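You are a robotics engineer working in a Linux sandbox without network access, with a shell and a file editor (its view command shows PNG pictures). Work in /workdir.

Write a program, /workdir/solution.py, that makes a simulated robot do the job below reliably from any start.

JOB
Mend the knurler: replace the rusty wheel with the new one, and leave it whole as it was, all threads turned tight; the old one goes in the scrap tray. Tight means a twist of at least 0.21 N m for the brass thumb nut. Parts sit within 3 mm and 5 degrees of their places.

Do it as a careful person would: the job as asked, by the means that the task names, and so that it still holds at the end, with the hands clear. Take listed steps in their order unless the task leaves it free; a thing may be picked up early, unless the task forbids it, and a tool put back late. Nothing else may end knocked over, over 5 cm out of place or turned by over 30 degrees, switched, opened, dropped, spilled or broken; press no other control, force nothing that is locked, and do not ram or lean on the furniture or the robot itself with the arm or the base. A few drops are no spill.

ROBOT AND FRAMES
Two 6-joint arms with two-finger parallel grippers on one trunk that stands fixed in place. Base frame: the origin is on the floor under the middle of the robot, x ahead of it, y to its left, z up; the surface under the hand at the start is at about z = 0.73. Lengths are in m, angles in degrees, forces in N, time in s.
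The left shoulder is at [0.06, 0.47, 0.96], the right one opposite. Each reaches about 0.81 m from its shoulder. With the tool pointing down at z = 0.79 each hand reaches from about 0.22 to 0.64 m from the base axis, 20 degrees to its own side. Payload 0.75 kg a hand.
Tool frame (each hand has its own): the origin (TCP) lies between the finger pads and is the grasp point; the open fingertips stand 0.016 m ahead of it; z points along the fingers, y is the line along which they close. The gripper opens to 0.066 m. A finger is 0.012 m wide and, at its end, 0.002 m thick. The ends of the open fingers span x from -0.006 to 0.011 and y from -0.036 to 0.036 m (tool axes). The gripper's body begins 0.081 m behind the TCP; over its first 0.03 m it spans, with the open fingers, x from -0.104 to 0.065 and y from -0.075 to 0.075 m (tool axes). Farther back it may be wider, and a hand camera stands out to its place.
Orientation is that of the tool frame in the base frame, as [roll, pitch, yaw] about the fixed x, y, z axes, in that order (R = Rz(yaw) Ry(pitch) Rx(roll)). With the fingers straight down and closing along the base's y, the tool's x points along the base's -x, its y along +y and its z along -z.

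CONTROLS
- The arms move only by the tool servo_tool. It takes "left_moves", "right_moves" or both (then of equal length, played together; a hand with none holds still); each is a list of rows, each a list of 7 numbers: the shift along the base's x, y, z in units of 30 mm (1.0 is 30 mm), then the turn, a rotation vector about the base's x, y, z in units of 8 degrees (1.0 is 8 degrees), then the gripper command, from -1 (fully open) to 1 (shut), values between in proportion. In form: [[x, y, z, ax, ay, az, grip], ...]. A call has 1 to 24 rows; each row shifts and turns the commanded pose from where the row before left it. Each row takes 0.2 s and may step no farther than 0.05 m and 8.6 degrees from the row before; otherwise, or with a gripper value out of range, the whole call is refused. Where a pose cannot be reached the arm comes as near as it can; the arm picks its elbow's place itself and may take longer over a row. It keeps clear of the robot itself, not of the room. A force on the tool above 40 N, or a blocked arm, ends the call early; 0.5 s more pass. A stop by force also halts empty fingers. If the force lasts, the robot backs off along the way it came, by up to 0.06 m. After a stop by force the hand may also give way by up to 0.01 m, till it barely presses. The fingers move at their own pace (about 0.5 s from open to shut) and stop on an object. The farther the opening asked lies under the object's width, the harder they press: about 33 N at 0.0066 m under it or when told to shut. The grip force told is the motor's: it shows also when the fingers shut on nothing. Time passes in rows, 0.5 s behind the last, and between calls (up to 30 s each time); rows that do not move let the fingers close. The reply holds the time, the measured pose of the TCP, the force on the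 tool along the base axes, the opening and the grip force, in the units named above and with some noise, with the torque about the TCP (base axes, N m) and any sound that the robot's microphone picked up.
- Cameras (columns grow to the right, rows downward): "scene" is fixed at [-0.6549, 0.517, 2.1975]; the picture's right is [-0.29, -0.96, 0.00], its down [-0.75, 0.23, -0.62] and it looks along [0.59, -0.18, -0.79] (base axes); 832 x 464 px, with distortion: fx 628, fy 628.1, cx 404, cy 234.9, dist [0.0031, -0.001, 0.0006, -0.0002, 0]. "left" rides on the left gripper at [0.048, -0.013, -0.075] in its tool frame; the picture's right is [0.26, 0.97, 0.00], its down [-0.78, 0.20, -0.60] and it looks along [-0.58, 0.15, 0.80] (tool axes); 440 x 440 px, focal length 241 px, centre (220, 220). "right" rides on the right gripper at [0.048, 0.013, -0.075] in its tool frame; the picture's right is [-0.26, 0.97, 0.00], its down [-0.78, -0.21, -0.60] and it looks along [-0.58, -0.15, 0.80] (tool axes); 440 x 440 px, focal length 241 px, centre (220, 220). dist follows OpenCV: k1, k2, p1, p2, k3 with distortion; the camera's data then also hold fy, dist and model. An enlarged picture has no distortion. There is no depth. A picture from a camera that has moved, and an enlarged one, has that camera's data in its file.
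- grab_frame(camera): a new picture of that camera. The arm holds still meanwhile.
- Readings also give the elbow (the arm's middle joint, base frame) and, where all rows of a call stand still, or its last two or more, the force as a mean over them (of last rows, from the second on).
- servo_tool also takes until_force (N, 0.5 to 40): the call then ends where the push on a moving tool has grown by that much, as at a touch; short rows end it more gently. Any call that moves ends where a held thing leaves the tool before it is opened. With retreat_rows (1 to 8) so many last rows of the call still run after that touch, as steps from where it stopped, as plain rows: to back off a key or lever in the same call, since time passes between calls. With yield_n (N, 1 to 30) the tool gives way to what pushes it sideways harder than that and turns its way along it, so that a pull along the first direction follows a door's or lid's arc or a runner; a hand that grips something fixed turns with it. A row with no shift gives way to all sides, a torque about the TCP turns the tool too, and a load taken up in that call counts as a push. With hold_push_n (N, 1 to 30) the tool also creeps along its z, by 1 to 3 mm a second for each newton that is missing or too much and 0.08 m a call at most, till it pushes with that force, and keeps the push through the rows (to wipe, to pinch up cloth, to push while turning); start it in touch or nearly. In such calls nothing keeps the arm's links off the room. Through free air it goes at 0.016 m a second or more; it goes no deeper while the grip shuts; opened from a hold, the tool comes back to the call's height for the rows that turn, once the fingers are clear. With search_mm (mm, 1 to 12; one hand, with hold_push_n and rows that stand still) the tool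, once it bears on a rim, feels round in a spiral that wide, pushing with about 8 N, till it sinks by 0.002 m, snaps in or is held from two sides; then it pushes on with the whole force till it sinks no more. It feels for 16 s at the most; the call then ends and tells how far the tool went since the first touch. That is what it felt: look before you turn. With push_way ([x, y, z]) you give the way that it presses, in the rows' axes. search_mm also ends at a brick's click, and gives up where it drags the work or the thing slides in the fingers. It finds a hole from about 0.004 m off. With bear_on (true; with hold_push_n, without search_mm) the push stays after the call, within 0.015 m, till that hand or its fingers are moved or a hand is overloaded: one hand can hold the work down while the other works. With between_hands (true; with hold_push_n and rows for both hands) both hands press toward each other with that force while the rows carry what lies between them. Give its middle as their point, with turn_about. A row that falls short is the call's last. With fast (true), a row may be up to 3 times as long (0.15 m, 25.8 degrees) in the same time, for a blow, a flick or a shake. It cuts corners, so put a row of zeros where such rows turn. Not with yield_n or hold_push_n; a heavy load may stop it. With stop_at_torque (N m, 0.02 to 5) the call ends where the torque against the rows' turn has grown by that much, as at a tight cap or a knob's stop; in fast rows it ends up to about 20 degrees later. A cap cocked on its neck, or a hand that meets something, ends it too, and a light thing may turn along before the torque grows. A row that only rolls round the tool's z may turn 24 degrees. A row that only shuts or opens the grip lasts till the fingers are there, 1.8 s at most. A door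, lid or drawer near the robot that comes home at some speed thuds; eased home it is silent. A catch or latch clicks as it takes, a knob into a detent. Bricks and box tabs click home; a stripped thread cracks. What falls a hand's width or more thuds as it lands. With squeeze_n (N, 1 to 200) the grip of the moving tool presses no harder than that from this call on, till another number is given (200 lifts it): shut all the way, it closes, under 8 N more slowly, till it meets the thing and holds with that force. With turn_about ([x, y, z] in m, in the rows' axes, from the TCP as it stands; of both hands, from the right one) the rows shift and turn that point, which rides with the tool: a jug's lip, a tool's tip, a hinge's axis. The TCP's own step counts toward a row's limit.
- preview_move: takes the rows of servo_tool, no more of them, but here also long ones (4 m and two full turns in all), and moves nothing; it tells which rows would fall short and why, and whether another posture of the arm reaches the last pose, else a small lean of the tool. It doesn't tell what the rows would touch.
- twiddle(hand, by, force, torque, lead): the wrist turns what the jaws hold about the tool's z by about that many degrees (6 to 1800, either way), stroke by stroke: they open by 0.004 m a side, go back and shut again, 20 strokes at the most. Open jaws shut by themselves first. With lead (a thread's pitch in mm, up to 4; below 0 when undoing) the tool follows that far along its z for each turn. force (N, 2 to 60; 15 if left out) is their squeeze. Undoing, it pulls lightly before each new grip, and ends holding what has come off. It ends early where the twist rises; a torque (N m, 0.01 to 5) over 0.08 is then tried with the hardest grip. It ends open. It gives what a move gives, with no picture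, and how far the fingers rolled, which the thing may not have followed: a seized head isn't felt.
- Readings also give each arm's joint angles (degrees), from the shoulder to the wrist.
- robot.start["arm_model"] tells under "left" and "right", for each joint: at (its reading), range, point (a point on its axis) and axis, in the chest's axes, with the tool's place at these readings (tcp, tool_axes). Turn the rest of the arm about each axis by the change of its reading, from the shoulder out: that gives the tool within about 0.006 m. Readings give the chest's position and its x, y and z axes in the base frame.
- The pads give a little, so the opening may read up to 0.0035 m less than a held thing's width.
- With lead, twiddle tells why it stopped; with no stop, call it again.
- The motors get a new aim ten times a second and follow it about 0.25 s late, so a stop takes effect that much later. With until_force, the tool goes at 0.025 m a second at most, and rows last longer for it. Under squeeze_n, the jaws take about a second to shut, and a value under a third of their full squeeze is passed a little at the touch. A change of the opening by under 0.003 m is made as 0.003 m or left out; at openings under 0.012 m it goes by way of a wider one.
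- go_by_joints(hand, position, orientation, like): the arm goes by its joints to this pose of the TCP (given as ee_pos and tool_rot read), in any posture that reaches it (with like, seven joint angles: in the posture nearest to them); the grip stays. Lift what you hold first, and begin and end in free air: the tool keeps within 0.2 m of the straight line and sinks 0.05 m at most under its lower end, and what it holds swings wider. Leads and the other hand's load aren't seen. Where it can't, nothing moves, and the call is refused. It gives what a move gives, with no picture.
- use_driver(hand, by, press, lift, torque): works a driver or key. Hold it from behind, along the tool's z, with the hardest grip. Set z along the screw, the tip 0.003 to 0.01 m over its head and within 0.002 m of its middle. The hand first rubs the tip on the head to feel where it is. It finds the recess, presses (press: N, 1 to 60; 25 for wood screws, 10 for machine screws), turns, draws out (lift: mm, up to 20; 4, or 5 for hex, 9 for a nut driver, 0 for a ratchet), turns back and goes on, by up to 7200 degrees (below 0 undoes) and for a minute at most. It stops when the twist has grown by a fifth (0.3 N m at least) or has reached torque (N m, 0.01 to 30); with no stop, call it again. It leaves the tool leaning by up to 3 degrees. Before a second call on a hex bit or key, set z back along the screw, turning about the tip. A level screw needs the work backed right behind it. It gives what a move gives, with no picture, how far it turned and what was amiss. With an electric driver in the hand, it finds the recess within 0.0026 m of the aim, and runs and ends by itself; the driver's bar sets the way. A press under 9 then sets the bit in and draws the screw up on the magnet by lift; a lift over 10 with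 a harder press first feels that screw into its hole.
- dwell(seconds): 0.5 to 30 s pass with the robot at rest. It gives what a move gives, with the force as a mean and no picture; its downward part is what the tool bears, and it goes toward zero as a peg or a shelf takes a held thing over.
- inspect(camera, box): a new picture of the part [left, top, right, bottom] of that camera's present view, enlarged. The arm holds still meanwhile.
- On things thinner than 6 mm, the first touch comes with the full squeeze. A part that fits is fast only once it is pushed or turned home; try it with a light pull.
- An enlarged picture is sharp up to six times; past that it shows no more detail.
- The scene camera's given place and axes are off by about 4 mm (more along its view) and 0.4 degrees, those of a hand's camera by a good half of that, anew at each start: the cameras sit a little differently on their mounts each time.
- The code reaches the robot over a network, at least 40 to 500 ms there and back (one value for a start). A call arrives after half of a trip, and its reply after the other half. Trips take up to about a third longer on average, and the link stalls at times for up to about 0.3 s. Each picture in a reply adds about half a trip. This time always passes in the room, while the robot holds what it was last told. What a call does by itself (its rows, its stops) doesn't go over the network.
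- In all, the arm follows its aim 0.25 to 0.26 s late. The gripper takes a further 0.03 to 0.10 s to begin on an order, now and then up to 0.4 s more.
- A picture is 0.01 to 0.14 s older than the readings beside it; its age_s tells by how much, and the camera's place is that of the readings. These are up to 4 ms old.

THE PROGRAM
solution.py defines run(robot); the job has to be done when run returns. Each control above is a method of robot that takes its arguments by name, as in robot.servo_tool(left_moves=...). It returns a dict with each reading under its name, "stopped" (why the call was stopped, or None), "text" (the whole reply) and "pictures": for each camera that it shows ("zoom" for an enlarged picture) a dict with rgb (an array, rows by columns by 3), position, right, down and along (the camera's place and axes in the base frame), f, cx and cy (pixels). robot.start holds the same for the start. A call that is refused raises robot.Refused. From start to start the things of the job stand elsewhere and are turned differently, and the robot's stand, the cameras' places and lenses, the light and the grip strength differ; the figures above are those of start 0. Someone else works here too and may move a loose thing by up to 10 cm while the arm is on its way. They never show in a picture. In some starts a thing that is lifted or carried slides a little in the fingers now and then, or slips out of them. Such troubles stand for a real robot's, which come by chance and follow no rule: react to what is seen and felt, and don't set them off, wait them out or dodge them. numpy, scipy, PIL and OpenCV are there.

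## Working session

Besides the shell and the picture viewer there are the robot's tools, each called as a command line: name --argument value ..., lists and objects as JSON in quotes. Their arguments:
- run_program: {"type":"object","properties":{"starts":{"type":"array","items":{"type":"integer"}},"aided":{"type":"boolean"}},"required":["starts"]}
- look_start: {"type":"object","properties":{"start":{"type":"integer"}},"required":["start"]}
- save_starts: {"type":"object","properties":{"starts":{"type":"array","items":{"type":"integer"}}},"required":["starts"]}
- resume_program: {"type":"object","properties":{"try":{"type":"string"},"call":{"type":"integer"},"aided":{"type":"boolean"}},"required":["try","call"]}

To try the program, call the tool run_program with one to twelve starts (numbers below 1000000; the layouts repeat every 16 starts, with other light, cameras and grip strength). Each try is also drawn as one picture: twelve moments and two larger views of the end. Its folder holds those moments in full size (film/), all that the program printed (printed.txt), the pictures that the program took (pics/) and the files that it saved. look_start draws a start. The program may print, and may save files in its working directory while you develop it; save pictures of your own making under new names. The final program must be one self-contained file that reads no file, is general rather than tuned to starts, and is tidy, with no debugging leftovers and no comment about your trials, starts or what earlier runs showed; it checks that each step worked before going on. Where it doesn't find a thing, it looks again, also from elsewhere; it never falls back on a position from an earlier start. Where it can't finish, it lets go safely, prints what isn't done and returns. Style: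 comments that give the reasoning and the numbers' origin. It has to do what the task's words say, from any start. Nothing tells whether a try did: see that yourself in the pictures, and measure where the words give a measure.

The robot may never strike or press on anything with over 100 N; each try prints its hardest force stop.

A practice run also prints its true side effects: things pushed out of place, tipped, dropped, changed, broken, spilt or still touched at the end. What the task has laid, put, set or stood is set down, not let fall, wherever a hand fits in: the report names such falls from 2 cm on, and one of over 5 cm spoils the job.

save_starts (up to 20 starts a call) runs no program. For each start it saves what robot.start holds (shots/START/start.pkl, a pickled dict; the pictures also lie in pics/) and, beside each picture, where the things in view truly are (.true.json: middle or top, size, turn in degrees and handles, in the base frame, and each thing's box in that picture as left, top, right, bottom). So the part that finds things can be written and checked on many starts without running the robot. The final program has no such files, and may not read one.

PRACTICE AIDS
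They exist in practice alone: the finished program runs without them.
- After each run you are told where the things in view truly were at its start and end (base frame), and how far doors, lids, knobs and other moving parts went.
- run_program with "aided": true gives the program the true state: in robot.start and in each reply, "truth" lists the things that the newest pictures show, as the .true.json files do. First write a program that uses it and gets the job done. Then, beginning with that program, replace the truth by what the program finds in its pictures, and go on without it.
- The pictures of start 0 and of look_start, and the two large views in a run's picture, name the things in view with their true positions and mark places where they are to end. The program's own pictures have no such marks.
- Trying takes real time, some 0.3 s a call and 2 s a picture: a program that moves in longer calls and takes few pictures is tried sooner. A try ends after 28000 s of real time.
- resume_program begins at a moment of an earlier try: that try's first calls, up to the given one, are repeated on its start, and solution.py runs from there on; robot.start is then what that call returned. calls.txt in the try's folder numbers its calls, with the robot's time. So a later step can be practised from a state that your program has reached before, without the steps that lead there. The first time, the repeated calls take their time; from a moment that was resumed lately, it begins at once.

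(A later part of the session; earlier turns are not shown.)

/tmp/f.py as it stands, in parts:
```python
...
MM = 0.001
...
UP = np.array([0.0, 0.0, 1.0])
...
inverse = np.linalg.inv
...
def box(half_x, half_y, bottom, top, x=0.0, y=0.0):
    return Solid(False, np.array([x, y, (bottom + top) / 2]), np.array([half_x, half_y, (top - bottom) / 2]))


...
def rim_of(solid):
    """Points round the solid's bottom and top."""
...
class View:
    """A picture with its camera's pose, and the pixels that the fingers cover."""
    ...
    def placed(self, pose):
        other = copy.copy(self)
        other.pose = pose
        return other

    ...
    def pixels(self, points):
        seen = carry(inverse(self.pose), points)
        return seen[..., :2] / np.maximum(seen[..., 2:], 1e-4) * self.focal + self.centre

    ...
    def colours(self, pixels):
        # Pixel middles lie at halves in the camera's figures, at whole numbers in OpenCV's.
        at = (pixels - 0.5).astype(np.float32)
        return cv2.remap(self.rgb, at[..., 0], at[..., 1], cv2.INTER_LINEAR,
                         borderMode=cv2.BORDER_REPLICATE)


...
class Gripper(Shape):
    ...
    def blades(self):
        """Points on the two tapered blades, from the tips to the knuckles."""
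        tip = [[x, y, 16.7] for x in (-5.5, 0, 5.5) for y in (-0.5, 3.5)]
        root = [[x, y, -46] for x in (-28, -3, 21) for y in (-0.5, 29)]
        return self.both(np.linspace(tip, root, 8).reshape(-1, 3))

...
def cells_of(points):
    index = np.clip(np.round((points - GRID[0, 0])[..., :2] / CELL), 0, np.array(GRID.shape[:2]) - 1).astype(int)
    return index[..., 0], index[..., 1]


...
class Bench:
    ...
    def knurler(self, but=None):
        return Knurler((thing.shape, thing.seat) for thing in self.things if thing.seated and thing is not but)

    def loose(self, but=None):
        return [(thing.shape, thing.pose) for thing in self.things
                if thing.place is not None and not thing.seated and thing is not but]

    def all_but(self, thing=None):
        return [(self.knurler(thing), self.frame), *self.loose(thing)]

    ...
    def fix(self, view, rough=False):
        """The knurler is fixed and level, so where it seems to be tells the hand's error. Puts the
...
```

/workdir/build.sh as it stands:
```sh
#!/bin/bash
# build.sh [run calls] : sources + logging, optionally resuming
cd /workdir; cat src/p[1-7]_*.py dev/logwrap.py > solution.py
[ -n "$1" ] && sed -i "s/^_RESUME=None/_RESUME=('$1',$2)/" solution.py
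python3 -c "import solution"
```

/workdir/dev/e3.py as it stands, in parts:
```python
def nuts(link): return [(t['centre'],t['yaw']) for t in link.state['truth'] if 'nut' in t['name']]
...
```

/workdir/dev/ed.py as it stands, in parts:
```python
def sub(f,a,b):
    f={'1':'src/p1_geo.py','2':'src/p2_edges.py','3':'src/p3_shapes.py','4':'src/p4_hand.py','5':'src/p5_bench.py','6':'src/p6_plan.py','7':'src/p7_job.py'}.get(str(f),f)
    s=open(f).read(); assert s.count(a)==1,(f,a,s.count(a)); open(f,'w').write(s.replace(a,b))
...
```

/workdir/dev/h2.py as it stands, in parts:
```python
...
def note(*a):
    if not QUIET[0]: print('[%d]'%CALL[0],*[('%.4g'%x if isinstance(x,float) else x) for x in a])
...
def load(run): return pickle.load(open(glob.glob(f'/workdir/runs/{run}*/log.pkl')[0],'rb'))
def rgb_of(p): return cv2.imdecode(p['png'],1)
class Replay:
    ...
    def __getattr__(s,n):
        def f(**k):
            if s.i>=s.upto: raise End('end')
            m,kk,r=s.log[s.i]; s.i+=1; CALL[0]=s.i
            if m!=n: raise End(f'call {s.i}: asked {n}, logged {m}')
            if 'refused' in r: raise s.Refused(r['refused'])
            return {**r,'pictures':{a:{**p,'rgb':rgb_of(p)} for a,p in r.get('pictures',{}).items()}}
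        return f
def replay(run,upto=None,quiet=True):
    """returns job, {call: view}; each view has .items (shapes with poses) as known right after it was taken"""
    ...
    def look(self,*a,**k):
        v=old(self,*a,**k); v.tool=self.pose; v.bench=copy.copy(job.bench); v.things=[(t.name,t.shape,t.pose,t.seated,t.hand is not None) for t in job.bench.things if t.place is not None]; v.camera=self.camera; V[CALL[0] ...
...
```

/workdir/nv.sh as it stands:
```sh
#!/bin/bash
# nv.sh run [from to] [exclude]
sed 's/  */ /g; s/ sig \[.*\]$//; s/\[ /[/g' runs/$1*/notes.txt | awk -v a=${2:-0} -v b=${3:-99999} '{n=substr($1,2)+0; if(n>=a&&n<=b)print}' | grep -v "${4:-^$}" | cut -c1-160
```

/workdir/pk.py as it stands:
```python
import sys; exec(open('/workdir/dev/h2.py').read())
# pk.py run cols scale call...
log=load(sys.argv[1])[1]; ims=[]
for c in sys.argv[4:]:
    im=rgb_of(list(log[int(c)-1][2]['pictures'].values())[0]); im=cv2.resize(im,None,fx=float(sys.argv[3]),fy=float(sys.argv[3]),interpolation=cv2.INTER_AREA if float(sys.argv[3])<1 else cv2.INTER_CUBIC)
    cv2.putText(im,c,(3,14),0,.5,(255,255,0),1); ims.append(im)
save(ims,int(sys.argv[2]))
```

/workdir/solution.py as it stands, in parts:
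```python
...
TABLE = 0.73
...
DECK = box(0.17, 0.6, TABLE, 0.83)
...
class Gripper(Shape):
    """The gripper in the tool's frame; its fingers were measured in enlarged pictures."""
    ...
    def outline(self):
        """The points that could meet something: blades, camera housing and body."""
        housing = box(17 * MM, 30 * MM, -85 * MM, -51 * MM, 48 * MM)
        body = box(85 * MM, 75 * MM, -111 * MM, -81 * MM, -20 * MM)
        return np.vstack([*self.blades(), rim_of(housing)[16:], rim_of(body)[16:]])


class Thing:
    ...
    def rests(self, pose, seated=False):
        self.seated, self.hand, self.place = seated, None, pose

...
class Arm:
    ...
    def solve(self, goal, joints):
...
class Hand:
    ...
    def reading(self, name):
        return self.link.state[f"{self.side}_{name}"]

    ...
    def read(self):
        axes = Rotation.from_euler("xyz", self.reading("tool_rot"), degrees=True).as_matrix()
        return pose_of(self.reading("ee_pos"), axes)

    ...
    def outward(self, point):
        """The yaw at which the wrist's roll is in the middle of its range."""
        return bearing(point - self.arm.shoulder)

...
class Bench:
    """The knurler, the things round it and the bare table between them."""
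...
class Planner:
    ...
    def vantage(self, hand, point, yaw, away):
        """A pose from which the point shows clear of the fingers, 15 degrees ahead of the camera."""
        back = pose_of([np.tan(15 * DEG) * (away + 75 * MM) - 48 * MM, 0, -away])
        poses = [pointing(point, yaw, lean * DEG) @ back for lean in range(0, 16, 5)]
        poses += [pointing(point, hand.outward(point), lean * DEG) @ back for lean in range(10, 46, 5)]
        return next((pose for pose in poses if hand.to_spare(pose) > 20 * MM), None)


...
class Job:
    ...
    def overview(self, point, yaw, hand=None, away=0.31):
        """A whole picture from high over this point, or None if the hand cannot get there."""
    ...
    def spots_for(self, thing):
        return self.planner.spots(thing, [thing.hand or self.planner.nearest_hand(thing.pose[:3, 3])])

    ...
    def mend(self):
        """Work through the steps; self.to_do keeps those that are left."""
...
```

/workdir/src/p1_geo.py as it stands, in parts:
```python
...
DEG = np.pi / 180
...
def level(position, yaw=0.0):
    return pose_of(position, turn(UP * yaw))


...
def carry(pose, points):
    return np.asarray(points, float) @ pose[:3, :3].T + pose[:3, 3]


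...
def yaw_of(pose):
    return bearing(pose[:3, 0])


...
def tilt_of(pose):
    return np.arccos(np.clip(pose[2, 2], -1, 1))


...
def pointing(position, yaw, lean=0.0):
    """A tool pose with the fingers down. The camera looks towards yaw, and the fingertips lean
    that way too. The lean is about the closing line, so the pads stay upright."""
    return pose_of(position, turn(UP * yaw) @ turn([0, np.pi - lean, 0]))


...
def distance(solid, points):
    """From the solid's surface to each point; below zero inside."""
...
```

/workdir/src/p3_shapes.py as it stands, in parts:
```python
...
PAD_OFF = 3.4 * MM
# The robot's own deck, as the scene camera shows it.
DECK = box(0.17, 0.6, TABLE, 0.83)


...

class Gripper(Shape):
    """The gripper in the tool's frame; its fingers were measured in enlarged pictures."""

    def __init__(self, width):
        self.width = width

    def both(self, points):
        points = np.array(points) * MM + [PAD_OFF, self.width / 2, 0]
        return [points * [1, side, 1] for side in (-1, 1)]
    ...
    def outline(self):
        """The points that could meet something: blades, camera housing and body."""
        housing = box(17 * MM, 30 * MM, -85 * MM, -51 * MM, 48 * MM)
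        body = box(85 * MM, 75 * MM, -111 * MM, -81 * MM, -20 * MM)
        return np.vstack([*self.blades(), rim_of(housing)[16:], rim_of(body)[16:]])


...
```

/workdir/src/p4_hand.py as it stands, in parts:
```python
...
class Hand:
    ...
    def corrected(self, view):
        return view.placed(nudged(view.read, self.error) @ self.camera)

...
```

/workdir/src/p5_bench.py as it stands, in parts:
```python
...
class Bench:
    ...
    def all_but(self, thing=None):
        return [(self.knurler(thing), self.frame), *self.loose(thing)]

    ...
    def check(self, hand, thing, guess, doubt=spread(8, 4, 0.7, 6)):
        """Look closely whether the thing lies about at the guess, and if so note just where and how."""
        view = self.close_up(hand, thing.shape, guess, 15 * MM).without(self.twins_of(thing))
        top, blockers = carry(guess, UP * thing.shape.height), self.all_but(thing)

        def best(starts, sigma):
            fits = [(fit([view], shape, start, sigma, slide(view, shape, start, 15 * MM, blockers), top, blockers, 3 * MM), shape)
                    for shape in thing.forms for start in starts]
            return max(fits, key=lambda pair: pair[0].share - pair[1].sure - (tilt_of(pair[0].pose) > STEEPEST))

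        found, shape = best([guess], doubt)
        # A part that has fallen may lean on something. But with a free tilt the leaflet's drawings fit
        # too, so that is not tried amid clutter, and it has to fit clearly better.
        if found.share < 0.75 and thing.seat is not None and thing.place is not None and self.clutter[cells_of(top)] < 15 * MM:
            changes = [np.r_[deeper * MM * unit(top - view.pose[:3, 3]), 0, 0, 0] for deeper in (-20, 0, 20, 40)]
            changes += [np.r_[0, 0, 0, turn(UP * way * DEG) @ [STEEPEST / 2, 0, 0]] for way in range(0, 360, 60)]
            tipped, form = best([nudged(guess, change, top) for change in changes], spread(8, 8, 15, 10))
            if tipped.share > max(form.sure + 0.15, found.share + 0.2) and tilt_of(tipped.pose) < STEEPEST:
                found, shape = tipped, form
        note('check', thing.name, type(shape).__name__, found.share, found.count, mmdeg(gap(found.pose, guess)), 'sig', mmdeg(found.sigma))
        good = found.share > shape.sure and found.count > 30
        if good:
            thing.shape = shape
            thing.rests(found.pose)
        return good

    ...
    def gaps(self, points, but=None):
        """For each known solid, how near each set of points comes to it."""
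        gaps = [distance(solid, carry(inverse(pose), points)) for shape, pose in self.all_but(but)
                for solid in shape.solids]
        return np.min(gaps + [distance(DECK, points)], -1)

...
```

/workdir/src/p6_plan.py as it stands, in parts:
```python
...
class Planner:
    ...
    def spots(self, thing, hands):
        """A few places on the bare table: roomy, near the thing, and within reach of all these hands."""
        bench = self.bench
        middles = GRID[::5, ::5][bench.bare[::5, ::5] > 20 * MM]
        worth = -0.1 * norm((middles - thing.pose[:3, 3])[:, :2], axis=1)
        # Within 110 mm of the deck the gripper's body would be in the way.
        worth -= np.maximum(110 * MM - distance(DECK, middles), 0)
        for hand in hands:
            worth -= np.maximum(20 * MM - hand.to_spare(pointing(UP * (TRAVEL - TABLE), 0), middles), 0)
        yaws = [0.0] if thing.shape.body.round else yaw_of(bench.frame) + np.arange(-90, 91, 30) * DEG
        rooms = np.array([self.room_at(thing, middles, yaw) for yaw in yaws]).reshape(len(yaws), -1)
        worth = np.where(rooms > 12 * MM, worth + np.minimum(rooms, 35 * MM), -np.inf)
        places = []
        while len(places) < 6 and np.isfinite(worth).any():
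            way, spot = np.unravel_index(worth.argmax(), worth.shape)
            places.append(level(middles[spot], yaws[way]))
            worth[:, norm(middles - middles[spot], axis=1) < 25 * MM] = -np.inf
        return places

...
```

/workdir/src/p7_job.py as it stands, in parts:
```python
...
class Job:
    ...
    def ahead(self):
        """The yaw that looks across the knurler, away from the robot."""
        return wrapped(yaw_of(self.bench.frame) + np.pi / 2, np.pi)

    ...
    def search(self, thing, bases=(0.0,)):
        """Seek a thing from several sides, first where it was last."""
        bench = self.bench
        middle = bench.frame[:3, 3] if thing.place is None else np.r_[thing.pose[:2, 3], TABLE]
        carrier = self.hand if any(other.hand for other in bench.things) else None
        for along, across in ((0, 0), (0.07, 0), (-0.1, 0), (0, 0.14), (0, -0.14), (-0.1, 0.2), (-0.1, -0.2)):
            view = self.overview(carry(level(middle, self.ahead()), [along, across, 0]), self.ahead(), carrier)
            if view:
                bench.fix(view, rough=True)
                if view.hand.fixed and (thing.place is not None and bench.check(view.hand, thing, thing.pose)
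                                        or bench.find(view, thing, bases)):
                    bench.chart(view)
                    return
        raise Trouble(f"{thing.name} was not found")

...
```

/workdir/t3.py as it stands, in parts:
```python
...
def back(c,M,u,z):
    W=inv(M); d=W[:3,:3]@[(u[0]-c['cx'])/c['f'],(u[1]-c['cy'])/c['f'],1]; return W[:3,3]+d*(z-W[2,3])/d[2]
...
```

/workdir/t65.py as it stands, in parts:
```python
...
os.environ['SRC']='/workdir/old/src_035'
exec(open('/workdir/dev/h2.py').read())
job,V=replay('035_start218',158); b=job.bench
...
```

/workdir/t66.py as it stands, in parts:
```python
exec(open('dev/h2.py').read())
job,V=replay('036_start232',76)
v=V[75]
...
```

```bash
cd /workdir; ./build.sh 036_start232 75; cat >> solution.py <<'EOF'

class _Now(BaseException): pass
_find=Bench.find
def _f(self,*a,**k):
    if len(_REC[0].log)>=75: raise _Now()
    return _find(self,*a,**k)
Bench.find=_f
def _run(robot):
    job=Job(robot)
    try: job.mend()
    except _Now: pass
    hand=job.hands[0]; p=np.array([0.18,0.125,TABLE])
    for yaw,away in ((90,0.25),(-90,0.25),(-135,0.25),(-170,0.25),(-170,0.14)):
        try:
            v=job.overview(p,yaw*DEG,hand,away)
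            note('view',yaw,v is not None,hand.pose[:3,3],hand.reading('joint angles'))
            if v: hand.look(p+np.array([[-.05,-.05,0],[.05,.05,0],[-.05,.05,0],[.05,-.05,0]]))
        except Setback as e: note(e)
EOF
python3 - <<'EOF'
exec(open('/workdir/dev/h2.py').read())
job,V=replay('036_start232',75)
hand=job.hands[0]; p=np.array([0.18,0.125,TABLE])
print('outward',hand.outward(p)/DEG)
for yaw,away in ((90,0.25),(-90,0.25),(-135,0.25),(-170,0.25),(-170,0.14)):
    pose=job.planner.vantage(hand,p,yaw*DEG,away)
    print(yaw,pose[:3,3],distance(DECK,carry(pose,Gripper(0.044).outline())).min(), hand.arm.solve(pose,hand.joints)/DEG)
nut=job.bench.nuts[0]
for x in (0.16,0.17,0.18,0.19,0.2,0.22,0.24):
    nut.rests(level([x,0.125,TABLE],0))
    leg=job.planner.leg(nut,job.spots_for(nut))
    print(x,leg and (leg.cost,leg.hand.side,tilt_of(leg.grasp@pointing((0,0,0),0))/DEG,yaw_of(leg.take)/DEG))
print(hand.arm.low/DEG,hand.arm.high/DEG)
EOF
cat src/p1_geo.py | sed -n 1,148p
```

```text
Trying again: the left hand was stopped: stopped in row 1 (left hand): the held thing left the tool; the commanded pose is now the measured one
replay ended: End('end') 75
outward -70.81133332026816
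90 [0.18 0.09 0.98] 0.13329999999999992 [ 72.63   9.8   92.84   0.01  77.33 162.58]
-90 [0.18 0.16 0.98] 0.13329999999999992 [ 68.58  -3.6  109.72  -0.02  73.92 -21.46]
-135 [0.21 0.15 0.98] 0.1345259316312944 [ 65.06   0.27 105.16  -0.04  74.58 -69.98]
-170 [0.22 0.13 0.98] 0.13975819176894727 [  64.89    4.52   99.87   -0.04   75.61 -105.14]
-170 [0.19 0.13 0.87] 0.02666518819899375 [  69.34   12.01  112.79   -0.05   55.2  -100.68]
0.16 None
0.17 None
0.18 (np.float64(8.04266561604113), 'left', np.float64(19.999999999999993), np.float64(180.0))
0.19 (np.float64(4.597357761947844), 'left', np.float64(16.000000000000014), np.float64(180.0))
0.2 (np.float64(2.795288539019862), 'left', np.float64(6.000000000000026), np.float64(180.0))
0.22 (np.float64(2.4448349980308937), 'left', np.float64(6.000000000000026), np.float64(180.0))
0.24 (np.float64(2.5885550634651953), 'left', np.float64(6.000000000000026), np.float64(-135.0))
[-175. -104.    2. -175. -105. -175.] [175.  70. 178. 175. 126. 175.]
import copy
from collections import namedtuple
from contextlib import suppress
from itertools import product

import cv2
import numpy as np
from scipy.spatial.transform import Rotation

MM = 0.001
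DEG = np.pi / 180
UP = np.array([0.0, 0.0, 1.0])


class Setback(Exception):
    """A step went wrong, and can be begun anew."""


class Trouble(Exception):
    """The job cannot be finished."""


# ---------------------------------------------------------------- poses (4 x 4 matrices)

inverse = np.linalg.inv
norm = np.linalg.norm


def pose_of(position=(0, 0, 0), axes=np.eye(3)):
    pose = np.eye(4)
    pose[:3, :3], pose[:3, 3] = axes, position
    return pose


def turn(vector):
    return Rotation.from_rotvec(vector).as_matrix()


def level(position, yaw=0.0):
    return pose_of(position, turn(UP * yaw))


def raised(pose, height):
    return pose_of(UP * height) @ pose


def turned(pose, angle):
    """The pose turned about its own z."""
    return pose @ level((0, 0, 0), angle)


def carry(pose, points):
    return np.asarray(points, float) @ pose[:3, :3].T + pose[:3, 3]


def nudged(pose, change, pivot=None):
    """The pose shifted by change[:3] and turned by change[3:] about the pivot (or its origin)."""
    pivot = pose[:3, 3] if pivot is None else pivot
    axes = turn(change[3:])
    return pose_of(pivot + change[:3] - axes @ pivot, axes) @ pose


def gap(goal, pose):
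    """The change that nudges pose into goal."""
    twist = Rotation.from_matrix(goal[:3, :3] @ pose[:3, :3].T).as_rotvec()
    return np.r_[goal[:3, 3] - pose[:3, 3], twist]


def yaw_of(pose):
    return bearing(pose[:3, 0])


def bearing(way):
    return np.arctan2(way[1], way[0])


def tilt_of(pose):
    return np.arccos(np.clip(pose[2, 2], -1, 1))


def wrapped(angle, period=2 * np.pi):
    return (angle + period / 2) % period - period / 2


def unit(vectors):
    return vectors / (norm(vectors, axis=-1, keepdims=True) + 1e-12)


def square_up(axes):
    left, _, right = np.linalg.svd(axes)
    return left @ right


def pointing(position, yaw, lean=0.0):
    """A tool pose with the fingers down. The camera looks towards yaw, and the fingertips lean
    that way too. The lean is about the closing line, so the pads stay upright."""
    return pose_of(position, turn(UP * yaw) @ turn([0, np.pi - lean, 0]))


def spread(across, height, tilt, yaw):
    """Standard deviations of a pose, from mm and degrees."""
    return np.array([across * MM, across * MM, height * MM, tilt * DEG, tilt * DEG, yaw * DEG])



# ---------------------------------------------------------------- solids

# A box (half its size) or an upright cylinder (radius, radius, half its height).
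Solid = namedtuple("Solid", "round middle half")


def box(half_x, half_y, bottom, top, x=0.0, y=0.0):
    return Solid(False, np.array([x, y, (bottom + top) / 2]), np.array([half_x, half_y, (top - bottom) / 2]))


def cylinder(radius, bottom, top, x=0.0, y=0.0):
    return box(radius, radius, bottom, top, x, y)._replace(round=True)


def distance(solid, points):
    """From the solid's surface to each point; below zero inside."""
    off = abs(points - solid.middle)
    if solid.round:
        off = np.stack([norm(off[..., :2], axis=-1), 0 * off[..., 1], off[..., 2]], -1)
    off = off - solid.half
    return norm(np.maximum(off, 0), axis=-1) + np.minimum(off.max(-1), 0)


def rim_of(solid):
    """Points round the solid's bottom and top."""
    angle = np.arange(16) * np.pi / 8
    ring = np.column_stack([np.cos(angle), np.sin(angle)])
    if not solid.round:
        ring /= abs(ring).max(1, keepdims=True)
    return solid.middle + solid.half * [[*point, z] for z in (-1, 1) for point in ring]


def hides(solid, points, eye):
    """Which of the points lie behind the solid, seen from eye (all in the solid's frame)."""
    start, way = points - solid.middle, eye - points + 1e-9
    first, second = (-solid.half - start) / way, (solid.half - start) / way
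    enter = np.maximum(np.minimum(first, second).max(1), 0)
    leave = np.minimum(np.maximum(first, second).min(1), 1)
    if not solid.round:
        return enter < leave
    nearest = -(start[:, :2] * way[:, :2]).sum(1) / (way[:, :2] ** 2).sum(1)
    passing = start[:, :2] + np.clip(nearest, enter, leave)[:, None] * way[:, :2]
    return (enter < leave) & (norm(passing, axis=1) < solid.half[0])
```

resume_program --try "036_start232" --call 75

```text
start 232: the program ran to its end; ended at 132 s after 16 calls; force stops 0; side effects: none; picture: runs/037_start232/film.png
truly, at the start (base frame, m): new wheel middle [0.267, 0.181, 0.741], turned -38.0 degrees; yellow bridge middle [0.377, 0.085, 0.786], turned -90.0 degrees; brass thumb nut middle [0.377, 0.143, 0.799], turned -90.0 degrees; brass thumb nut middle [0.377, 0.027, 0.799], turned -90.0 degrees; rusty wheel middle [0.377, 0.085, 0.769], turned -90.0 degrees; scrap tray top [0.32, -0.098, 0.734], turned 71.0 degrees; black lids middle [0.387, 0.39, 0.738], turned -90.0 degrees; scrap tray middle [0.32, -0.098, 0.745], turned -109.0 degrees; leaflet middle [0.618, 0.122, 0.863], turned -100.0 degrees; stirrers middle [0.262, 0.39, 0.738], turned -6.0 degrees; sample box right back ear middle [0.458, 0.48, 0.731], turned to 0.0 degrees (shut 90.0, open 0.0); sample box right side middle [0.358, 0.48, 0.731], turned to 0.0 degrees (shut 90.0, open 0.0); sample box right lid wing middle [0.557, 0.49, 0.731], turned to 0.0 degrees (shut 90.0, open 0.0); sample box right front ear middle [0.256, 0.48, 0.731], turned to -0.0 degrees (shut 90.0, open 0.0); sample box back wall middle [0.459, 0.6, 0.731], turned to -0.0 degrees (shut 90.0, open 0.0); sample box middle [0.358, 0.6, 0.731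], turned -90.0 degrees
truly, at the end (base frame, m): new wheel middle [0.267, 0.181, 0.741], turned -38.0 degrees; yellow bridge middle [0.377, 0.085, 0.786], turned -90.0 degrees; brass thumb nut middle [0.172, 0.14, 0.738], turned 94.0 degrees; brass thumb nut middle [0.377, 0.027, 0.799], turned -90.0 degrees; rusty wheel middle [0.377, 0.085, 0.769], turned -90.0 degrees; scrap tray top [0.32, -0.098, 0.734], turned 71.0 degrees; scrap tray middle [0.32, -0.098, 0.745], turned -109.0 degrees; blue plug middle [0.405, -0.394, 0.737], turned 180.0 degrees; red plug middle [0.445, -0.358, 0.737], turned 180.0 degrees; black lids middle [0.387, 0.39, 0.738], turned -90.0 degrees; black plug middle [0.485, -0.394, 0.737], turned 180.0 degrees; yellow plug middle [0.525, -0.358, 0.737], turned 180.0 degrees; green plug middle [0.565, -0.394, 0.737], turned 180.0 degrees; sample box right side middle [0.358, 0.48, 0.731], turned to 0.0 degrees (shut 90.0, open 0.0); leaflet middle [0.618, 0.122, 0.863], turned -100.0 degrees
truly, parts that move: sample box right back ear turns from 90 (shut) to 0 (open) degrees: 0 at the start, 0 to 0 on the way, 0 at the end; sample box right side turns from 90 (shut) to 0 (open) degrees: 0 at the start, 0 to 0 on the way, 0 at the end; sample box right lid wing turns from 90 (shut) to 0 (open) degrees: 0 at the start, 0 to 0 on the way, 0 at the end; sample box right front ear turns from 90 (shut) to 0 (open) degrees: -0 at the start, -0 to -0 on the way, -0 at the end; sample box back wall turns from 90 (shut) to 0 (open) degrees: -0 at the start, -0 to -0 on the way, -0 at the end; sample box front wall turns from 90 (shut) to 0 (open) degrees: -0 at the start, -0 to -0 on the way, -0 at the end; sample box wall top turns from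 90 (shut) to 0 (open) degrees: -0 at the start, -0 to -0 on the way, -0 at the end; sample box inner wall turns from 90 (shut) to 0 (open) degrees: 0 at the start, 0 to 0 on the way, 0 at the end
Trying again: the left hand was stopped: stopped in row 1 (left hand): the held thing left the tool; the commanded pose is now the measured one
```

```bash
cd /workdir; ./nv.sh 037 75 999; python3 - <<'EOF'
exec(open('/workdir/dev/h2.py').read())
log=load('037')[1]
c=[i+1 for i,(m,k,r) in enumerate(log) if i>=75 and m in('grab_frame','inspect')]
print(c)
import os
os.system('python3 pk.py 037 4 0.8 '+' '.join(map(str,c[:2]+c[4:])))
EOF
```

```text
[75] fix left True False 0.5792 177 err [-4.8 3.56 -0.73 1.58 2.2 1.88]
[76] check a thumb nut Nut 0.02539 4 [16.78 -4.04 3.77 -0. -0.02 0.01]
[78] view 90 True [0.18 0.09 0.98] [72.7, 9.5, 0.0, 94.1, -1.8, 75.0, 160.9]
[81] view -90 True [0.18 0.16 0.98] [69.1, -4.5, 0.0, 109.9, -1.5, 71.2, -21.2]
[84] view -135 True [0.21 0.15 0.98] [65.2, 0.2, 0.0, 106.0, -1.3, 72.3, -71.4]
[87] view -170 True [0.22 0.13 0.98] [65.1, 4.1, 0.0, 100.3, -1.5, 73.2, -106.2]
[90] view -170 True [0.19 0.13 0.87] [69.7, 11.3, 0.0, 113.3, -2.0, 52.9, -101.6]
[91] real 36 s cpu 12 clock [None]
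[76, 78, 79, 81, 82, 84, 85, 87, 88, 90, 91]
```

View /workdir/pics/m.png

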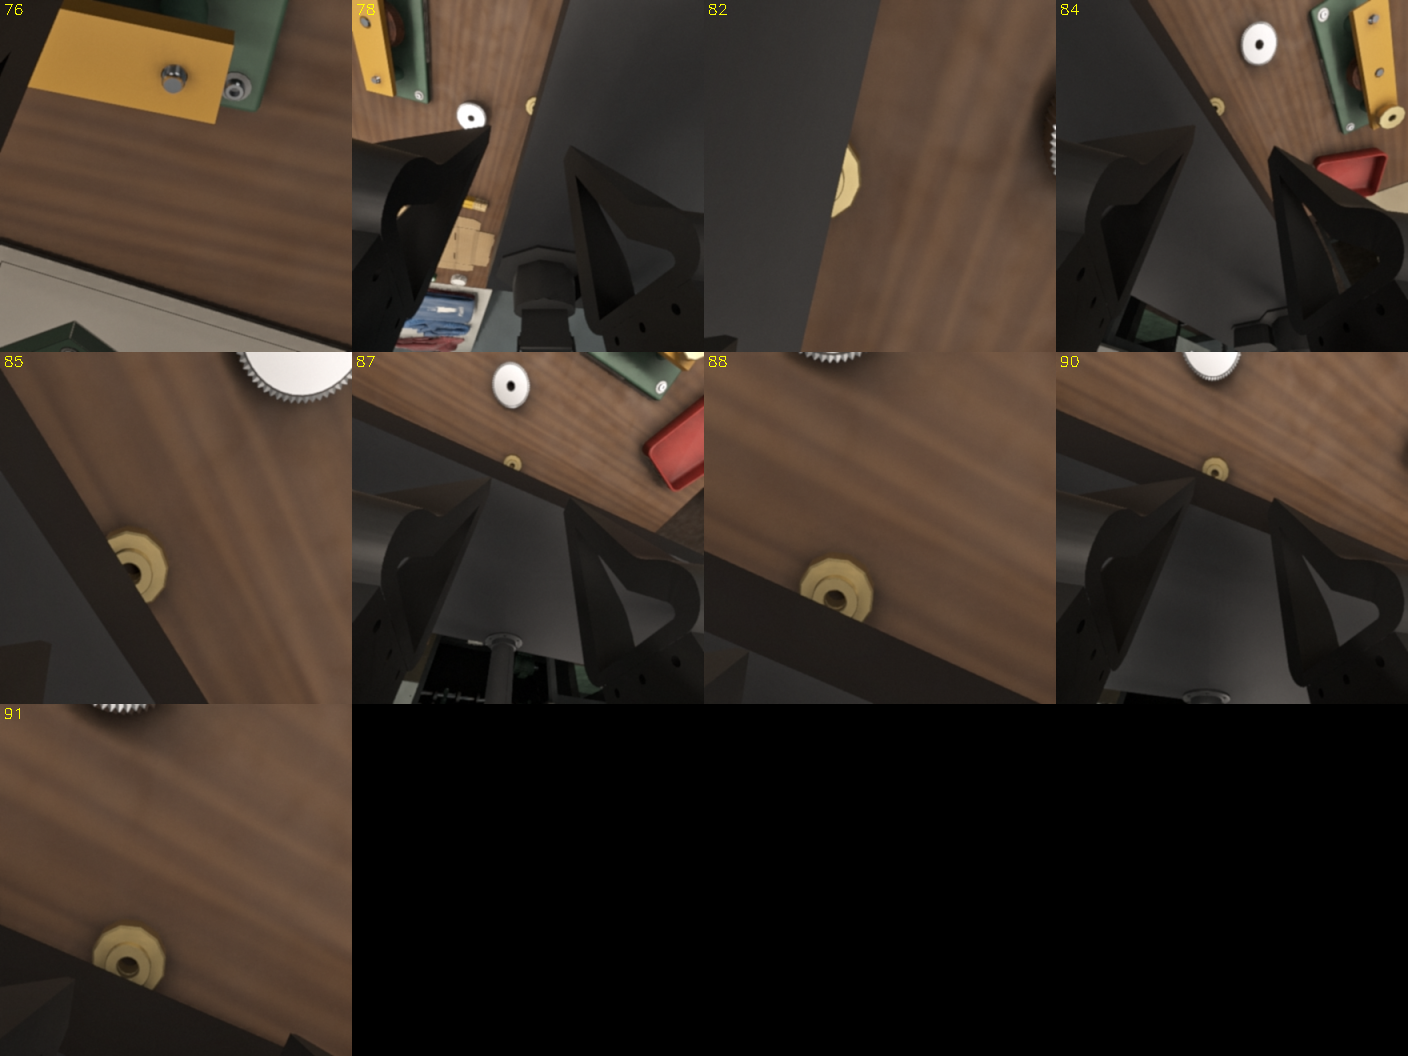

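```bash
cd /workdir; cat > t67.py <<'EOF'
exec(open('/workdir/dev/h2.py').read())
job,V=replay('037',75)
hand=job.hands[0]; log=load('037')[1]
views={}
for c in (78,81,84,87,90,79,82,85,88,91):
    r=log[c-1][2]; p=list(r['pictures'].values())[0]; p={**p,'rgb':rgb_of(p)}
    v=View(p,hand.gains); v.hand,v.read=hand,hand.unshift@v.pose@inverse(hand.mount)
    v=hand.corrected(v.placed(hand.camera)); views[c]=v
    if c in (78,81,84,87,90): job.bench.fix(v,rough=True)
    print(c,v.pose[:3,3]/MM)
# profile: for plane z=TABLE, colour along x at y=0.09
ims=[]
for c in (78,81,84,87,90):
    v=views[c]; xs=np.arange(0.10,0.24,0.0005)
    for y in (0.10,):
        col=v.colours(v.pixels(np.array([[x,y,TABLE] for x in xs])))
        l=np.log(col.sum(1)+1); d=np.abs(np.gradient(cv2.GaussianBlur(l[:,None],(1,5),0)[:,0]))
        pk=[i for i in range(2,len(xs)-2) if d[i]==d[i-2:i+3].max() and d[i]>0.02]
        print(c,'eye',v.pose[[0,2],3]/MM,[(round(xs[i]/MM,1),round(d[i],3)) for i in pk])
EOF
SRC=old/src_036 python3 t67.py
```

```text
Trying again: the left hand was stopped: stopped in row 1 (left hand): the held thing left the tool; the commanded pose is now the measured one
replay ended: End('end') 75
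[75] fix left True True 0.8521 283 err [ 5.95  3.46 -1.11  2.98  2.41  2.39] sig [1.41 2.64 2.06 0.5  0.44 0.36]
78 [ 205.85   35.47 1051.27]
[75] fix left True False 0.3581 268 err [ 5.95  3.46 -1.11  2.98  2.41  2.39] sig [1.85 3.51 2.16 0.6  0.51 0.49]
81 [ 175.45  209.63 1062.45]
[75] fix left True True 0.8192 459 err [ 2.57  5.94 -0.45  2.11  2.19  1.88] sig [0.92 1.09 1.02 0.26 0.26 0.13]
84 [ 241.61  199.15 1055.26]
[75] fix left True False 0.5225 73 err [ 2.57  5.94 -0.45  2.11  2.19  1.88] sig [4.1  5.68 4.21 0.68 0.77 0.76]
87 [ 273.78  154.47 1058.44]
[75] fix left True False 0 0 err [ 2.57  5.94 -0.45  2.11  2.19  1.88] sig [20. 20.  8.  4.  4.  6.]
90 [244.09 149.16 950.23]
79 [ 201.81   39.   1052.8 ]
82 [ 172.2   213.42 1062.29]
85 [ 241.71  199.15 1055.26]
88 [ 273.88  154.47 1058.44]
91 [243.88 149.36 949.54]Traceback (most recent call last):
  File "/workdir/t67.py", line 18, in <module>
    pk=[i for i in range(2,len(xs)-2) if d[i]==d[i-2:i+3].max() and d[i]>0.02]
                                         ~^^^
IndexError: index 2 is out of bounds for axis 0 with size 2
```

```bash
cd /workdir; sed -i 's/col=v.colours(v.pixels(np.array(\[\[x,y,TABLE\] for x in xs\])))/col=v.colours(v.pixels(np.array([[x,y,TABLE] for x in xs]))[None])[0].astype(float)/' t67.py; SRC=old/src_036 python3 t67.py | tail -5
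```

```text
78 eye [ 205.85 1051.27] [(np.float64(161.5), np.float64(0.03)), (np.float64(169.5), np.float64(0.067))]
81 eye [ 175.45 1062.45] [(np.float64(177.0), np.float64(0.036))]
84 eye [ 241.61 1055.26] [(np.float64(142.5), np.float64(0.05)), (np.float64(162.5), np.float64(0.101))]
87 eye [ 273.78 1058.44] [(np.float64(128.0), np.float64(0.061)), (np.float64(158.0), np.float64(0.086))]
90 eye [244.09 950.23] [(np.float64(109.0), np.float64(0.06)), (np.float64(155.0), np.float64(0.109))]
```

```bash
cd /workdir; cat runs/03[2-6]*/notes.txt | grep "check a thumb nut" | awk '{s=$7; if(s>0.28) printf "%.2f ", s}' | tr ' ' '\n' | sort -n | awk '{b=int($1*20)/20; h[b]++} END{for(k in h) print k,h[k]}' | sort -n; for t in "the bridge" "the new wheel" "the rusty wheel" "the scrap tray"; do echo $t; cat runs/03[2-6]*/notes.txt | grep "check $t" | sed "s/check $t//" | awk '{s=$3; b=int(s*10)/10; h[b]++} END{for(k in h) printf "%s:%d ", k,h[k]; print ""}' | tr ' ' '\n' | sort -n | tr '\n' ' '; echo; done; grep -H "check a thumb nut" runs/03[2-6]*/notes.txt | awk '$7>0.33 && $7<0.7' | sed 's/  */ /g; s/ sig.*//' | cut -c6-130
```

```text
0.25 3
0.3 1
0.6 1
0.7 11
0.75 20
0.8 41
0.85 55
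0.9 44
the bridge
 0:41 0.1:24 0.2:4 0.3:1 0.4:4 0.5:2 0.6:6 0.7:5 0.8:26 0.9:41 
the new wheel
 0:18 0.1:25 0.2:5 0.3:2 0.6:1 0.7:2 0.8:7 0.9:108 
the rusty wheel
 0.1:1 0.4:2 0.5:3 0.6:4 0.7:4 
the scrap tray
 0:27 0.1:2 0.2:3 0.3:1 0.4:6 0.5:14 0.6:11 0.7:24 0.8:7 0.9:13 
036_start223/notes.txt:[237] check a thumb nut Nut 0.6961 56 [-3.26 -2.12 4.04 -0.06 -0.22 -0.01]
036_start232/notes.txt:[108] check a thumb nut Nut 0.5975 47 [-12.29 -13.15 -7.58 0.7 -0.26 0.02]
```

```bash
cd /workdir; nproc; cat src/p2_edges.py | sed -n 1,201p | grep -n "def \|blockers" ; cat dev/ed.py; cat > t68.py <<'EOF'
exec(open('/workdir/dev/h2.py').read())
run=sys.argv[1]; out=[]
_c=Bench.check
def c(self,hand,thing,guess,*a):
    cl=self.clutter[cells_of(carry(guess,UP*thing.shape.height))]
    g=_c(self,hand,thing,guess,*a)
    if g: out.append((thing.name[:9],round(cl/MM)))
    return g
Bench.check=c
replay(run)
print(run,[o for o in out if o[1]>0])
EOF
ls runs | grep "^036" | SRC=old/src_036 xargs -P 6 -n1 python3 t68.py 2>&1 | grep "^036"
```

```text
2
7:    def __init__(self, picture, gains=1.0):
16:    def placed(self, pose):
21:    def without(self, hulls):
31:    def pixels(self, points):
35:    def shows(self, pixels, border=4):
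40:    def colours(self, pixels):
50:def tone(rgb):
60:def against_wood(view, pixels):
64:def over(value, limit, soft=0.04):
87:def line_edge(kind, start, end, out, weight=1.0, step=1.5 * MM):
94:def ring_edge(kind, middle, radius, weight=1.0):
101:def visible_edges(view, shape, pose, blockers):
109:    for other, place in [(shape, pose), *blockers]:
122:def seek_edges(view, kind, pixels, normals, reach):
140:def slide(view, shape, pose, reach, blockers=()):
148:    for edge, points, pixels, normals in visible_edges(view, shape, pose, blockers):
162:def fit(views, shape, guess, sigma, start=None, pivot=None, blockers=(), reach=4 * MM):
171:            for edge, points, pixels, normals in visible_edges(view, shape, pose, blockers):
def sub(f,a,b):
    f={'1':'src/p1_geo.py','2':'src/p2_edges.py','3':'src/p3_shapes.py','4':'src/p4_hand.py','5':'src/p5_bench.py','6':'src/p6_plan.py','7':'src/p7_job.py'}.get(str(f),f)
    s=open(f).read(); assert s.count(a)==1,(f,a,s.count(a)); open(f,'w').write(s.replace(a,b))
def between(f,a,b,new):
    f={'1':'src/p1_geo.py','2':'src/p2_edges.py','3':'src/p3_shapes.py','4':'src/p4_hand.py','5':'src/p5_bench.py','6':'src/p6_plan.py','7':'src/p7_job.py'}.get(str(f),f)
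    s=open(f).read(); assert s.count(a)==1,(f,a,s.count(a)); i=s.index(a); j=s.index(b,i+len(a)); open(f,'w').write(s[:i]+new+s[j:])
036_start227 []
036_start220 []
036_start223 []
036_start222 []
036_start226 []
036_start221 []
036_start229 []
036_start231 []
036_start245 []
036_start234 []
036_start250 []
036_start232 [('a thumb n', 72)]
```

```bash
cd /workdir; cat > /tmp/e.py <<'EOF'
exec(open('dev/ed.py').read())
sub(3,'''# The robot's own deck, as the scene camera shows it.
DECK = box(0.17, 0.6, TABLE, 0.83)
''','')
sub(3,'''class Gripper(Shape):''','''class Deck(Shape):
    """The robot's own deck in the base frame, measured with a hand's camera. It overhangs the table."""
    body = box(0.18, 0.6, 0.782, 0.84)
    solids = [body]


class Gripper(Shape):''')
sub(3,'''        body = box(85 * MM, 75 * MM, -111 * MM, -81 * MM, -20 * MM)
        return np.vstack([*self.blades(), rim_of(housing)[16:], rim_of(body)[16:]])''',
'''        body = np.array([[x, y, -81] for x in range(-105, 66, 17) for y in (-75, 0, 75)]) * MM
        return np.vstack([*self.blades(), rim_of(housing)[16:], body])''')
sub(5,'''return [(self.knurler(thing), self.frame), *self.loose(thing)]''','''return [(self.knurler(thing), self.frame), (Deck(), np.eye(4)), *self.loose(thing)]''')
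sub(5,'''        gaps = [distance(solid, carry(inverse(pose), points)) for shape, pose in self.all_but(but)
                for solid in shape.solids]
        return np.min(gaps + [distance(DECK, points)], -1)''','''        return np.min([distance(solid, carry(inverse(pose), points)) for shape, pose in self.all_but(but)
                       for solid in shape.solids], -1)''')
sub(6,'distance(DECK, middles)','distance(Deck.body, middles)')
sub(5,'''        # A part that has fallen may lean on something. But with a free tilt the leaflet's drawings fit
        # too, so that is not tried amid clutter, and it has to fit clearly better.
        if found.share < 0.75 and thing.seat is not None and thing.place is not None and self.clutter[cells_of(top)] < 15 * MM:
''','''        # The leaflet shows the parts, too. So amid clutter one has to fit as it does in plain view, and lie level.
        doubtful = thing is not self.tray and self.clutter[cells_of(top)] > 15 * MM
        # Elsewhere a part that has fallen may lean on something, if that fits clearly better.
        if found.share < 0.75 and thing is not self.tray and thing.place is not None and not doubtful:
''')
sub(5,'good = found.share > shape.sure and found.count > 30','good = found.share > max(shape.sure, 0.7 * doubtful) and found.count > 30')
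sub(7,'''        for along, across in ((0, 0), (0.07, 0), (-0.1, 0), (0, 0.14), (0, -0.14), (-0.1, 0.2), (-0.1, -0.2)):
            view = self.overview(carry(level(middle, self.ahead()), [along, across, 0]), self.ahead(), carrier)
''','''        shifts = (0, 0), (0.07, 0), (-0.1, 0), (0, 0.14), (0, -0.14), (-0.1, 0.2), (-0.1, -0.2)
        sights = [(carry(level(middle, self.ahead()), [*shift, 0]), self.ahead()) for shift in shifts]
        # What has rolled under the deck's edge shows only to a camera that looks back.
        sights += [(np.array([Deck.body.half[0] + 0.06, middle[1] + y, TABLE]), np.pi) for y in (0, 0.2, -0.2)]
        for point, yaw in sights:
            view = self.overview(point, yaw, carrier)
''')
EOF
python3 /tmp/e.py; ./build.sh 036_start232 75; python3 - <<'EOF'
exec(open('/workdir/dev/h2.py').read())
job,V=replay('036_start232',75)
nut=job.bench.nuts[0]; nut.shape=nut.forms[1]
for x in (0.15,0.16,0.165,0.17,0.18,0.19,0.2,0.22,0.24):
    nut.rests(level([x,0.135,TABLE],0)); t=time.time()
    leg=job.planner.leg(nut,job.spots_for(nut))
    print(x,leg and (leg.cost,leg.hand.side,tilt_of(leg.grasp@pointing((0,0,0),0))/DEG,yaw_of(leg.take)/DEG),time.time()-t)
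EOF
```

```text
Trying again: the left hand was stopped: stopped in row 1 (left hand): the held thing left the tool; the commanded pose is now the measured one
replay ended: End('end') 75
0.15 None 0.6939043998718262
0.16 None 0.6777503490447998
0.165 None 0.6819465160369873
0.17 (np.float64(27.214189786796283), 'left', np.float64(35.0), np.float64(180.0)) 0.689072847366333
0.18 (np.float64(13.601516138915784), 'left', np.float64(29.99999999999998), np.float64(180.0)) 0.6818480491638184
0.19 (np.float64(9.208258402411424), 'left', np.float64(29.99999999999998), np.float64(180.0)) 0.6746492385864258
0.2 (np.float64(7.2715424570377385), 'left', np.float64(24.000000000000036), np.float64(180.0)) 0.5737802982330322
0.22 (np.float64(8.206706911354814), 'left', np.float64(24.000000000000036), np.float64(-165.0)) 0.618206262588501
0.24 (np.float64(14.633673015575573), 'left', np.float64(19.999999999999993), np.float64(-149.99999999999997)) 0.6564931869506836
```

resume_program --try "036_start232" --call 75

```text
start 232: the program ran to its end; ended at 413 s after 398 calls; force stops 0; side effects: none; picture: runs/038_start232/film.png
truly, at the start (base frame, m): new wheel middle [0.267, 0.181, 0.741], turned -38.0 degrees; yellow bridge middle [0.377, 0.085, 0.786], turned -90.0 degrees; brass thumb nut middle [0.377, 0.143, 0.799], turned -90.0 degrees; brass thumb nut middle [0.377, 0.027, 0.799], turned -90.0 degrees; rusty wheel middle [0.377, 0.085, 0.769], turned -90.0 degrees; scrap tray top [0.32, -0.098, 0.734], turned 71.0 degrees; black lids middle [0.387, 0.39, 0.738], turned -90.0 degrees; scrap tray middle [0.32, -0.098, 0.745], turned -109.0 degrees; leaflet middle [0.618, 0.122, 0.863], turned -100.0 degrees; stirrers middle [0.262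, 0.39, 0.738], turned -6.0 degrees; sample box right back ear middle [0.458, 0.48, 0.731], turned to 0.0 degrees (shut 90.0, open 0.0); sample box right side middle [0.358, 0.48, 0.731], turned to 0.0 degrees (shut 90.0, open 0.0); sample box right lid wing middle [0.557, 0.49, 0.731], turned to 0.0 degrees (shut 90.0, open 0.0); sample box right front ear middle [0.256, 0.48, 0.731], turned to -0.0 degrees (shut 90.0, open 0.0); sample box back wall middle [0.459, 0.6, 0.731], turned to -0.0 degrees (shut 90.0, open 0.0); sample box middle [0.358, 0.6, 0.731], turned -90.0 degrees
truly, at the end (base frame, m): new wheel middle [0.267, 0.181, 0.741], turned -38.0 degrees; yellow bridge middle [0.377, 0.085, 0.786], turned -90.0 degrees; brass thumb nut middle [0.377, 0.027, 0.799], turned -90.0 degrees; rusty wheel middle [0.377, 0.085, 0.769], turned -90.0 degrees; scrap tray top [0.32, -0.098, 0.734], turned 71.0 degrees; blue plug middle [0.405, -0.394, 0.737], turned 180.0 degrees; red plug middle [0.445, -0.358, 0.737], turned 180.0 degrees; black plug middle [0.485, -0.394, 0.737], turned 180.0 degrees; yellow plug middle [0.525, -0.358, 0.737], turned 180.0 degrees; stirrers middle [0.262, 0.39, 0.738], turned -6.0 degrees; green plug middle [0.565, -0.394, 0.737], turned 180.0 degrees; scrap tray middle [0.32, -0.098, 0.745], turned -109.0 degrees; sample box inner wall middle [0.205, 0.6, 0.731], turned to 0.0 degrees (shut 90.0, open 0.0); sample box wall top middle [0.231, 0.6, 0.731], turned to -0.0 degrees (shut 90.0, open 0.0); sample box front wall middle [0.258, 0.6, 0.731], turned to -0.0 degrees (shut 90.0, open 0.0); sample box right side middle [0.358, 0.48, 0.731], turned to 0.0 degrees (shut 90.0, open 0.0)
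truly, parts that move: sample box right back ear turns from 90 (shut) to 0 (open) degrees: 0 at the start, 0 to 0 on the way, 0 at the end; sample box right side turns from 90 (shut) to 0 (open) degrees: 0 at the start, 0 to 0 on the way, 0 at the end; sample box right lid wing turns from 90 (shut) to 0 (open) degrees: 0 at the start, 0 to 0 on the way, 0 at the end; sample box right front ear turns from 90 (shut) to 0 (open) degrees: -0 at the start, -0 to -0 on the way, -0 at the end; sample box back wall turns from 90 (shut) to 0 (open) degrees: -0 at the start, -0 to -0 on the way, -0 at the end; sample box inner wall turns from 90 (shut) to 0 (open) degrees: 0 at the start, 0 to 0 on the way, 0 at the end; sample box front wall turns from 90 (shut) to 0 (open) degrees: -0 at the start, -0 to -0 on the way, -0 at the end; sample box wall top turns from 90 (shut) to 0 (open) degrees: -0 at the start, -0 to -0 on the way, -0 at the end
Trying again: the left hand was stopped: stopped in row 1 (left hand): the held thing left the tool; the commanded pose is now the measured one
Trying again: the fingers missed a thumb nut
Trying again: a thumb nut no longer lies as it did
Trying again: a thumb nut no longer lies as it did
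Trying again: a thumb nut no longer lies as it did
Stopped: a thumb nut was not found. Not done: take off the first thumb nut, take off the second thumb nut, lift off the bridge, lay the rusty wheel in the tray, put in the new wheel, put back the bridge, screw on the first thumb nut, screw on the second thumb nut.
```

```bash
cd /workdir; ./nv.sh 038 75 999 "check a thumb nut [A-Za-z]* 0\.[0-2]\|check a thumb nut [A-Za-z]* 0 " | head -70
```

```text
[75] fix left True False 0.5792 177 err [-4.8 3.56 -0.73 1.58 2.2 1.88]
[87] fix left True True 0.595 310 err [0.23 1.9 -2.51 0.91 3.4 1.72]
[99] fix left True True 0.7387 426 err [6.09 4.97 -3.71 2.49 2.86 2.16]
[103] check a thumb nut UpturnedNut 0.4031 15 [1.22 -0.11 -0.38 -0. 0. 0. ]
[111] fix left True False 0.6651 182 err [6.09 4.97 -3.71 2.49 2.86 2.16]
[120] check a thumb nut UpturnedNut 0.3076 25 [-1.76 1.77 2.51 0. -0. 0.13]
[124] fix right True False 0.7634 159 err [-0.99 -7.06 -1.2 -1.06 0.6 -2.15]
[132] check a thumb nut UpturnedNut 0.3465 32 [-0.42 0.81 -0.35 -0.04 0.03 -0. ]
[137] fix left True True 0.6942 275 err [1.27 3.15 0.88 1.96 2.73 1.98]
[139] check a thumb nut UpturnedNut 0.8098 41 [6.72 0.26 18.22 0.07 -6.52 -0.1 ]
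[139] leg a thumb nut left 17.55 lean 40 True take 180 put [-228.28 -62.43 0. ] -15
[142] check a thumb nut UpturnedNut 0.5749 38 [1.89 1.23 -14.8 1.26 -2.18 -1.63]
[148] grip a thumb nut left 0
[148] SETBACK the fingers missed a thumb nut
[152] fix left True False 0.677 250 err [1.27 3.15 0.88 1.96 2.73 1.98]
[162] check a thumb nut UpturnedNut 0.3296 10 [-0.09 0.05 -0.25 -0.06 0.02 0. ]
[164] fix left True False 0 0 err [1.27 3.15 0.88 1.96 2.73 1.98]
[176] fix left True False 0.0423 4 err [1.27 3.15 0.88 1.96 2.73 1.98]
[188] fix left True False 0 0 err [1.27 3.15 0.88 1.96 2.73 1.98]
[200] fix left True False 0.6656 418 err [1.27 3.15 0.88 1.96 2.73 1.98]
[202] check a thumb nut UpturnedNut 0.303 15 [-11.92 -0.15 -4.78 -0.01 0.03 0. ]
[205] check a thumb nut UpturnedNut 0.3615 17 [-11.24 -2.67 -4.44 0. 0.04 0. ]
[206] check a thumb nut Nut 0.649 17 [-4.06 0.52 8.06 3.51 27.53 -0.15]
[212] fix left True False 0.1951 25 err [1.27 3.15 0.88 1.96 2.73 1.98]
[225] fix right True False 0.5349 201 err [-0.99 -7.06 -1.2 -1.06 0.6 -2.15]
[238] fix left True True 0.683 401 err [-11.95 1.23 -6.04 0.62 0.76 1.76]
[239] check a thumb nut UpturnedNut 0.6343 52 [-0.01 1.55 -0.84 -0.11 0.05 -1.26]
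[239] leg a thumb nut left 17.57 lean 30 True take 180 put [-228.28 -62.43 0. ] -15
[242] SETBACK a thumb nut no longer lies as it did
[247] fix left True False 0.4938 67 err [-11.95 1.23 -6.04 0.62 0.76 1.76]
[259] fix left True False 0.621 251 err [-11.95 1.23 -6.04 0.62 0.76 1.76]
[271] fix left True False 0.4996 91 err [-11.95 1.23 -6.04 0.62 0.76 1.76]
[275] check a thumb nut UpturnedNut 0.3224 23 [5.97 14.05 1.53 0.05 0.09 -0. ]
[279] check a thumb nut Nut 0.3076 24 [-4.92 -1.67 0.68 -0.01 -0.07 0. ]
[283] fix left True False 0 0 err [-11.95 1.23 -6.04 0.62 0.76 1.76]
[295] fix left True False 0.7989 446 err [-11.95 1.23 -6.04 0.62 0.76 1.76]
[307] fix left True False 0 0 err [-11.95 1.23 -6.04 0.62 0.76 1.76]
[320] fix right True False 0.5561 203 err [-0.99 -7.06 -1.2 -1.06 0.6 -2.15]
[329] check a thumb nut Nut 0.3162 26 [3.67 13.5 -3.21 -0.11 -0.05 0. ]
[333] fix left True True 0.7291 477 err [-0.93 1.99 -3.3 0.34 3.46 1.45]
[334] check a thumb nut UpturnedNut 0.6476 50 [-3.26 -1.47 3.83 -0.21 0.19 -2.66]
[334] leg a thumb nut left 19.63 lean 35 True take 180 put [-228.28 -62.43 0. ] 0
[337] SETBACK a thumb nut no longer lies as it did
[342] fix left True False 0.538 93 err [-0.93 1.99 -3.3 0.34 3.46 1.45]
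[344] check a thumb nut Nut 0.3154 10 [2.14 3.38 0.68 0.01 0.01 -0. ]
[348] check a thumb nut Nut 0.5528 15 [-11.21 2.4 15.94 3.24 -4.27 -1.82]
[352] check a thumb nut Nut 0.7325 33 [1.92 7.18 -0.72 0.18 0.17 -0. ]
[352] leg a thumb nut left 0.8085 lean 0 True take 15 put [-67.74 97.03 0. ] -45
[354] SETBACK a thumb nut no longer lies as it did
[357] fix left True True 0.7916 218 err [3.6 7.36 -2.48 2.71 2.7 1.53]
[364] check a thumb nut Nut 0.657 17 [-1.78 0.03 12.28 0.04 24.94 -0.16]
[369] fix left True True 0.5767 390 err [6.23 2.48 -6.38 2.92 3.02 2.02]
[381] fix left True False 0.6614 272 err [6.23 2.48 -6.38 2.92 3.02 2.02]
[393] fix left True True 0.7017 411 err [5.61 3.71 -1.04 2.08 3.24 1.82]
[406] fix right True True 0.8305 256 err [1.12 -7.09 -0.47 -1.14 1.16 -2.06]
[419] fix left True False 0.5412 42 err [5.61 3.71 -1.04 2.08 3.24 1.82]
[432] fix right True False 0 0 err [1.12 -7.09 -0.47 -1.14 1.16 -2.06]
[445] fix left True True 0.7003 206 err [-2.21 -0.27 -3.9 1.21 1.81 1.23]
[457] fix left True False 0 0 err [-2.21 -0.27 -3.9 1.21 1.81 1.23]
[461] fix right True True 0.836 193 err [0.87 -7.52 1.86 -1.28 1.18 -1.79]
[470] check a thumb nut UpturnedNut 0.3772 31 [3.07 4.25 3.18 0.06 0.09 -0. ]
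[471] GAVE UP a thumb nut was not found Traceback (most recent call last):
[473] real 558 s cpu 128 clock [412.7]
```

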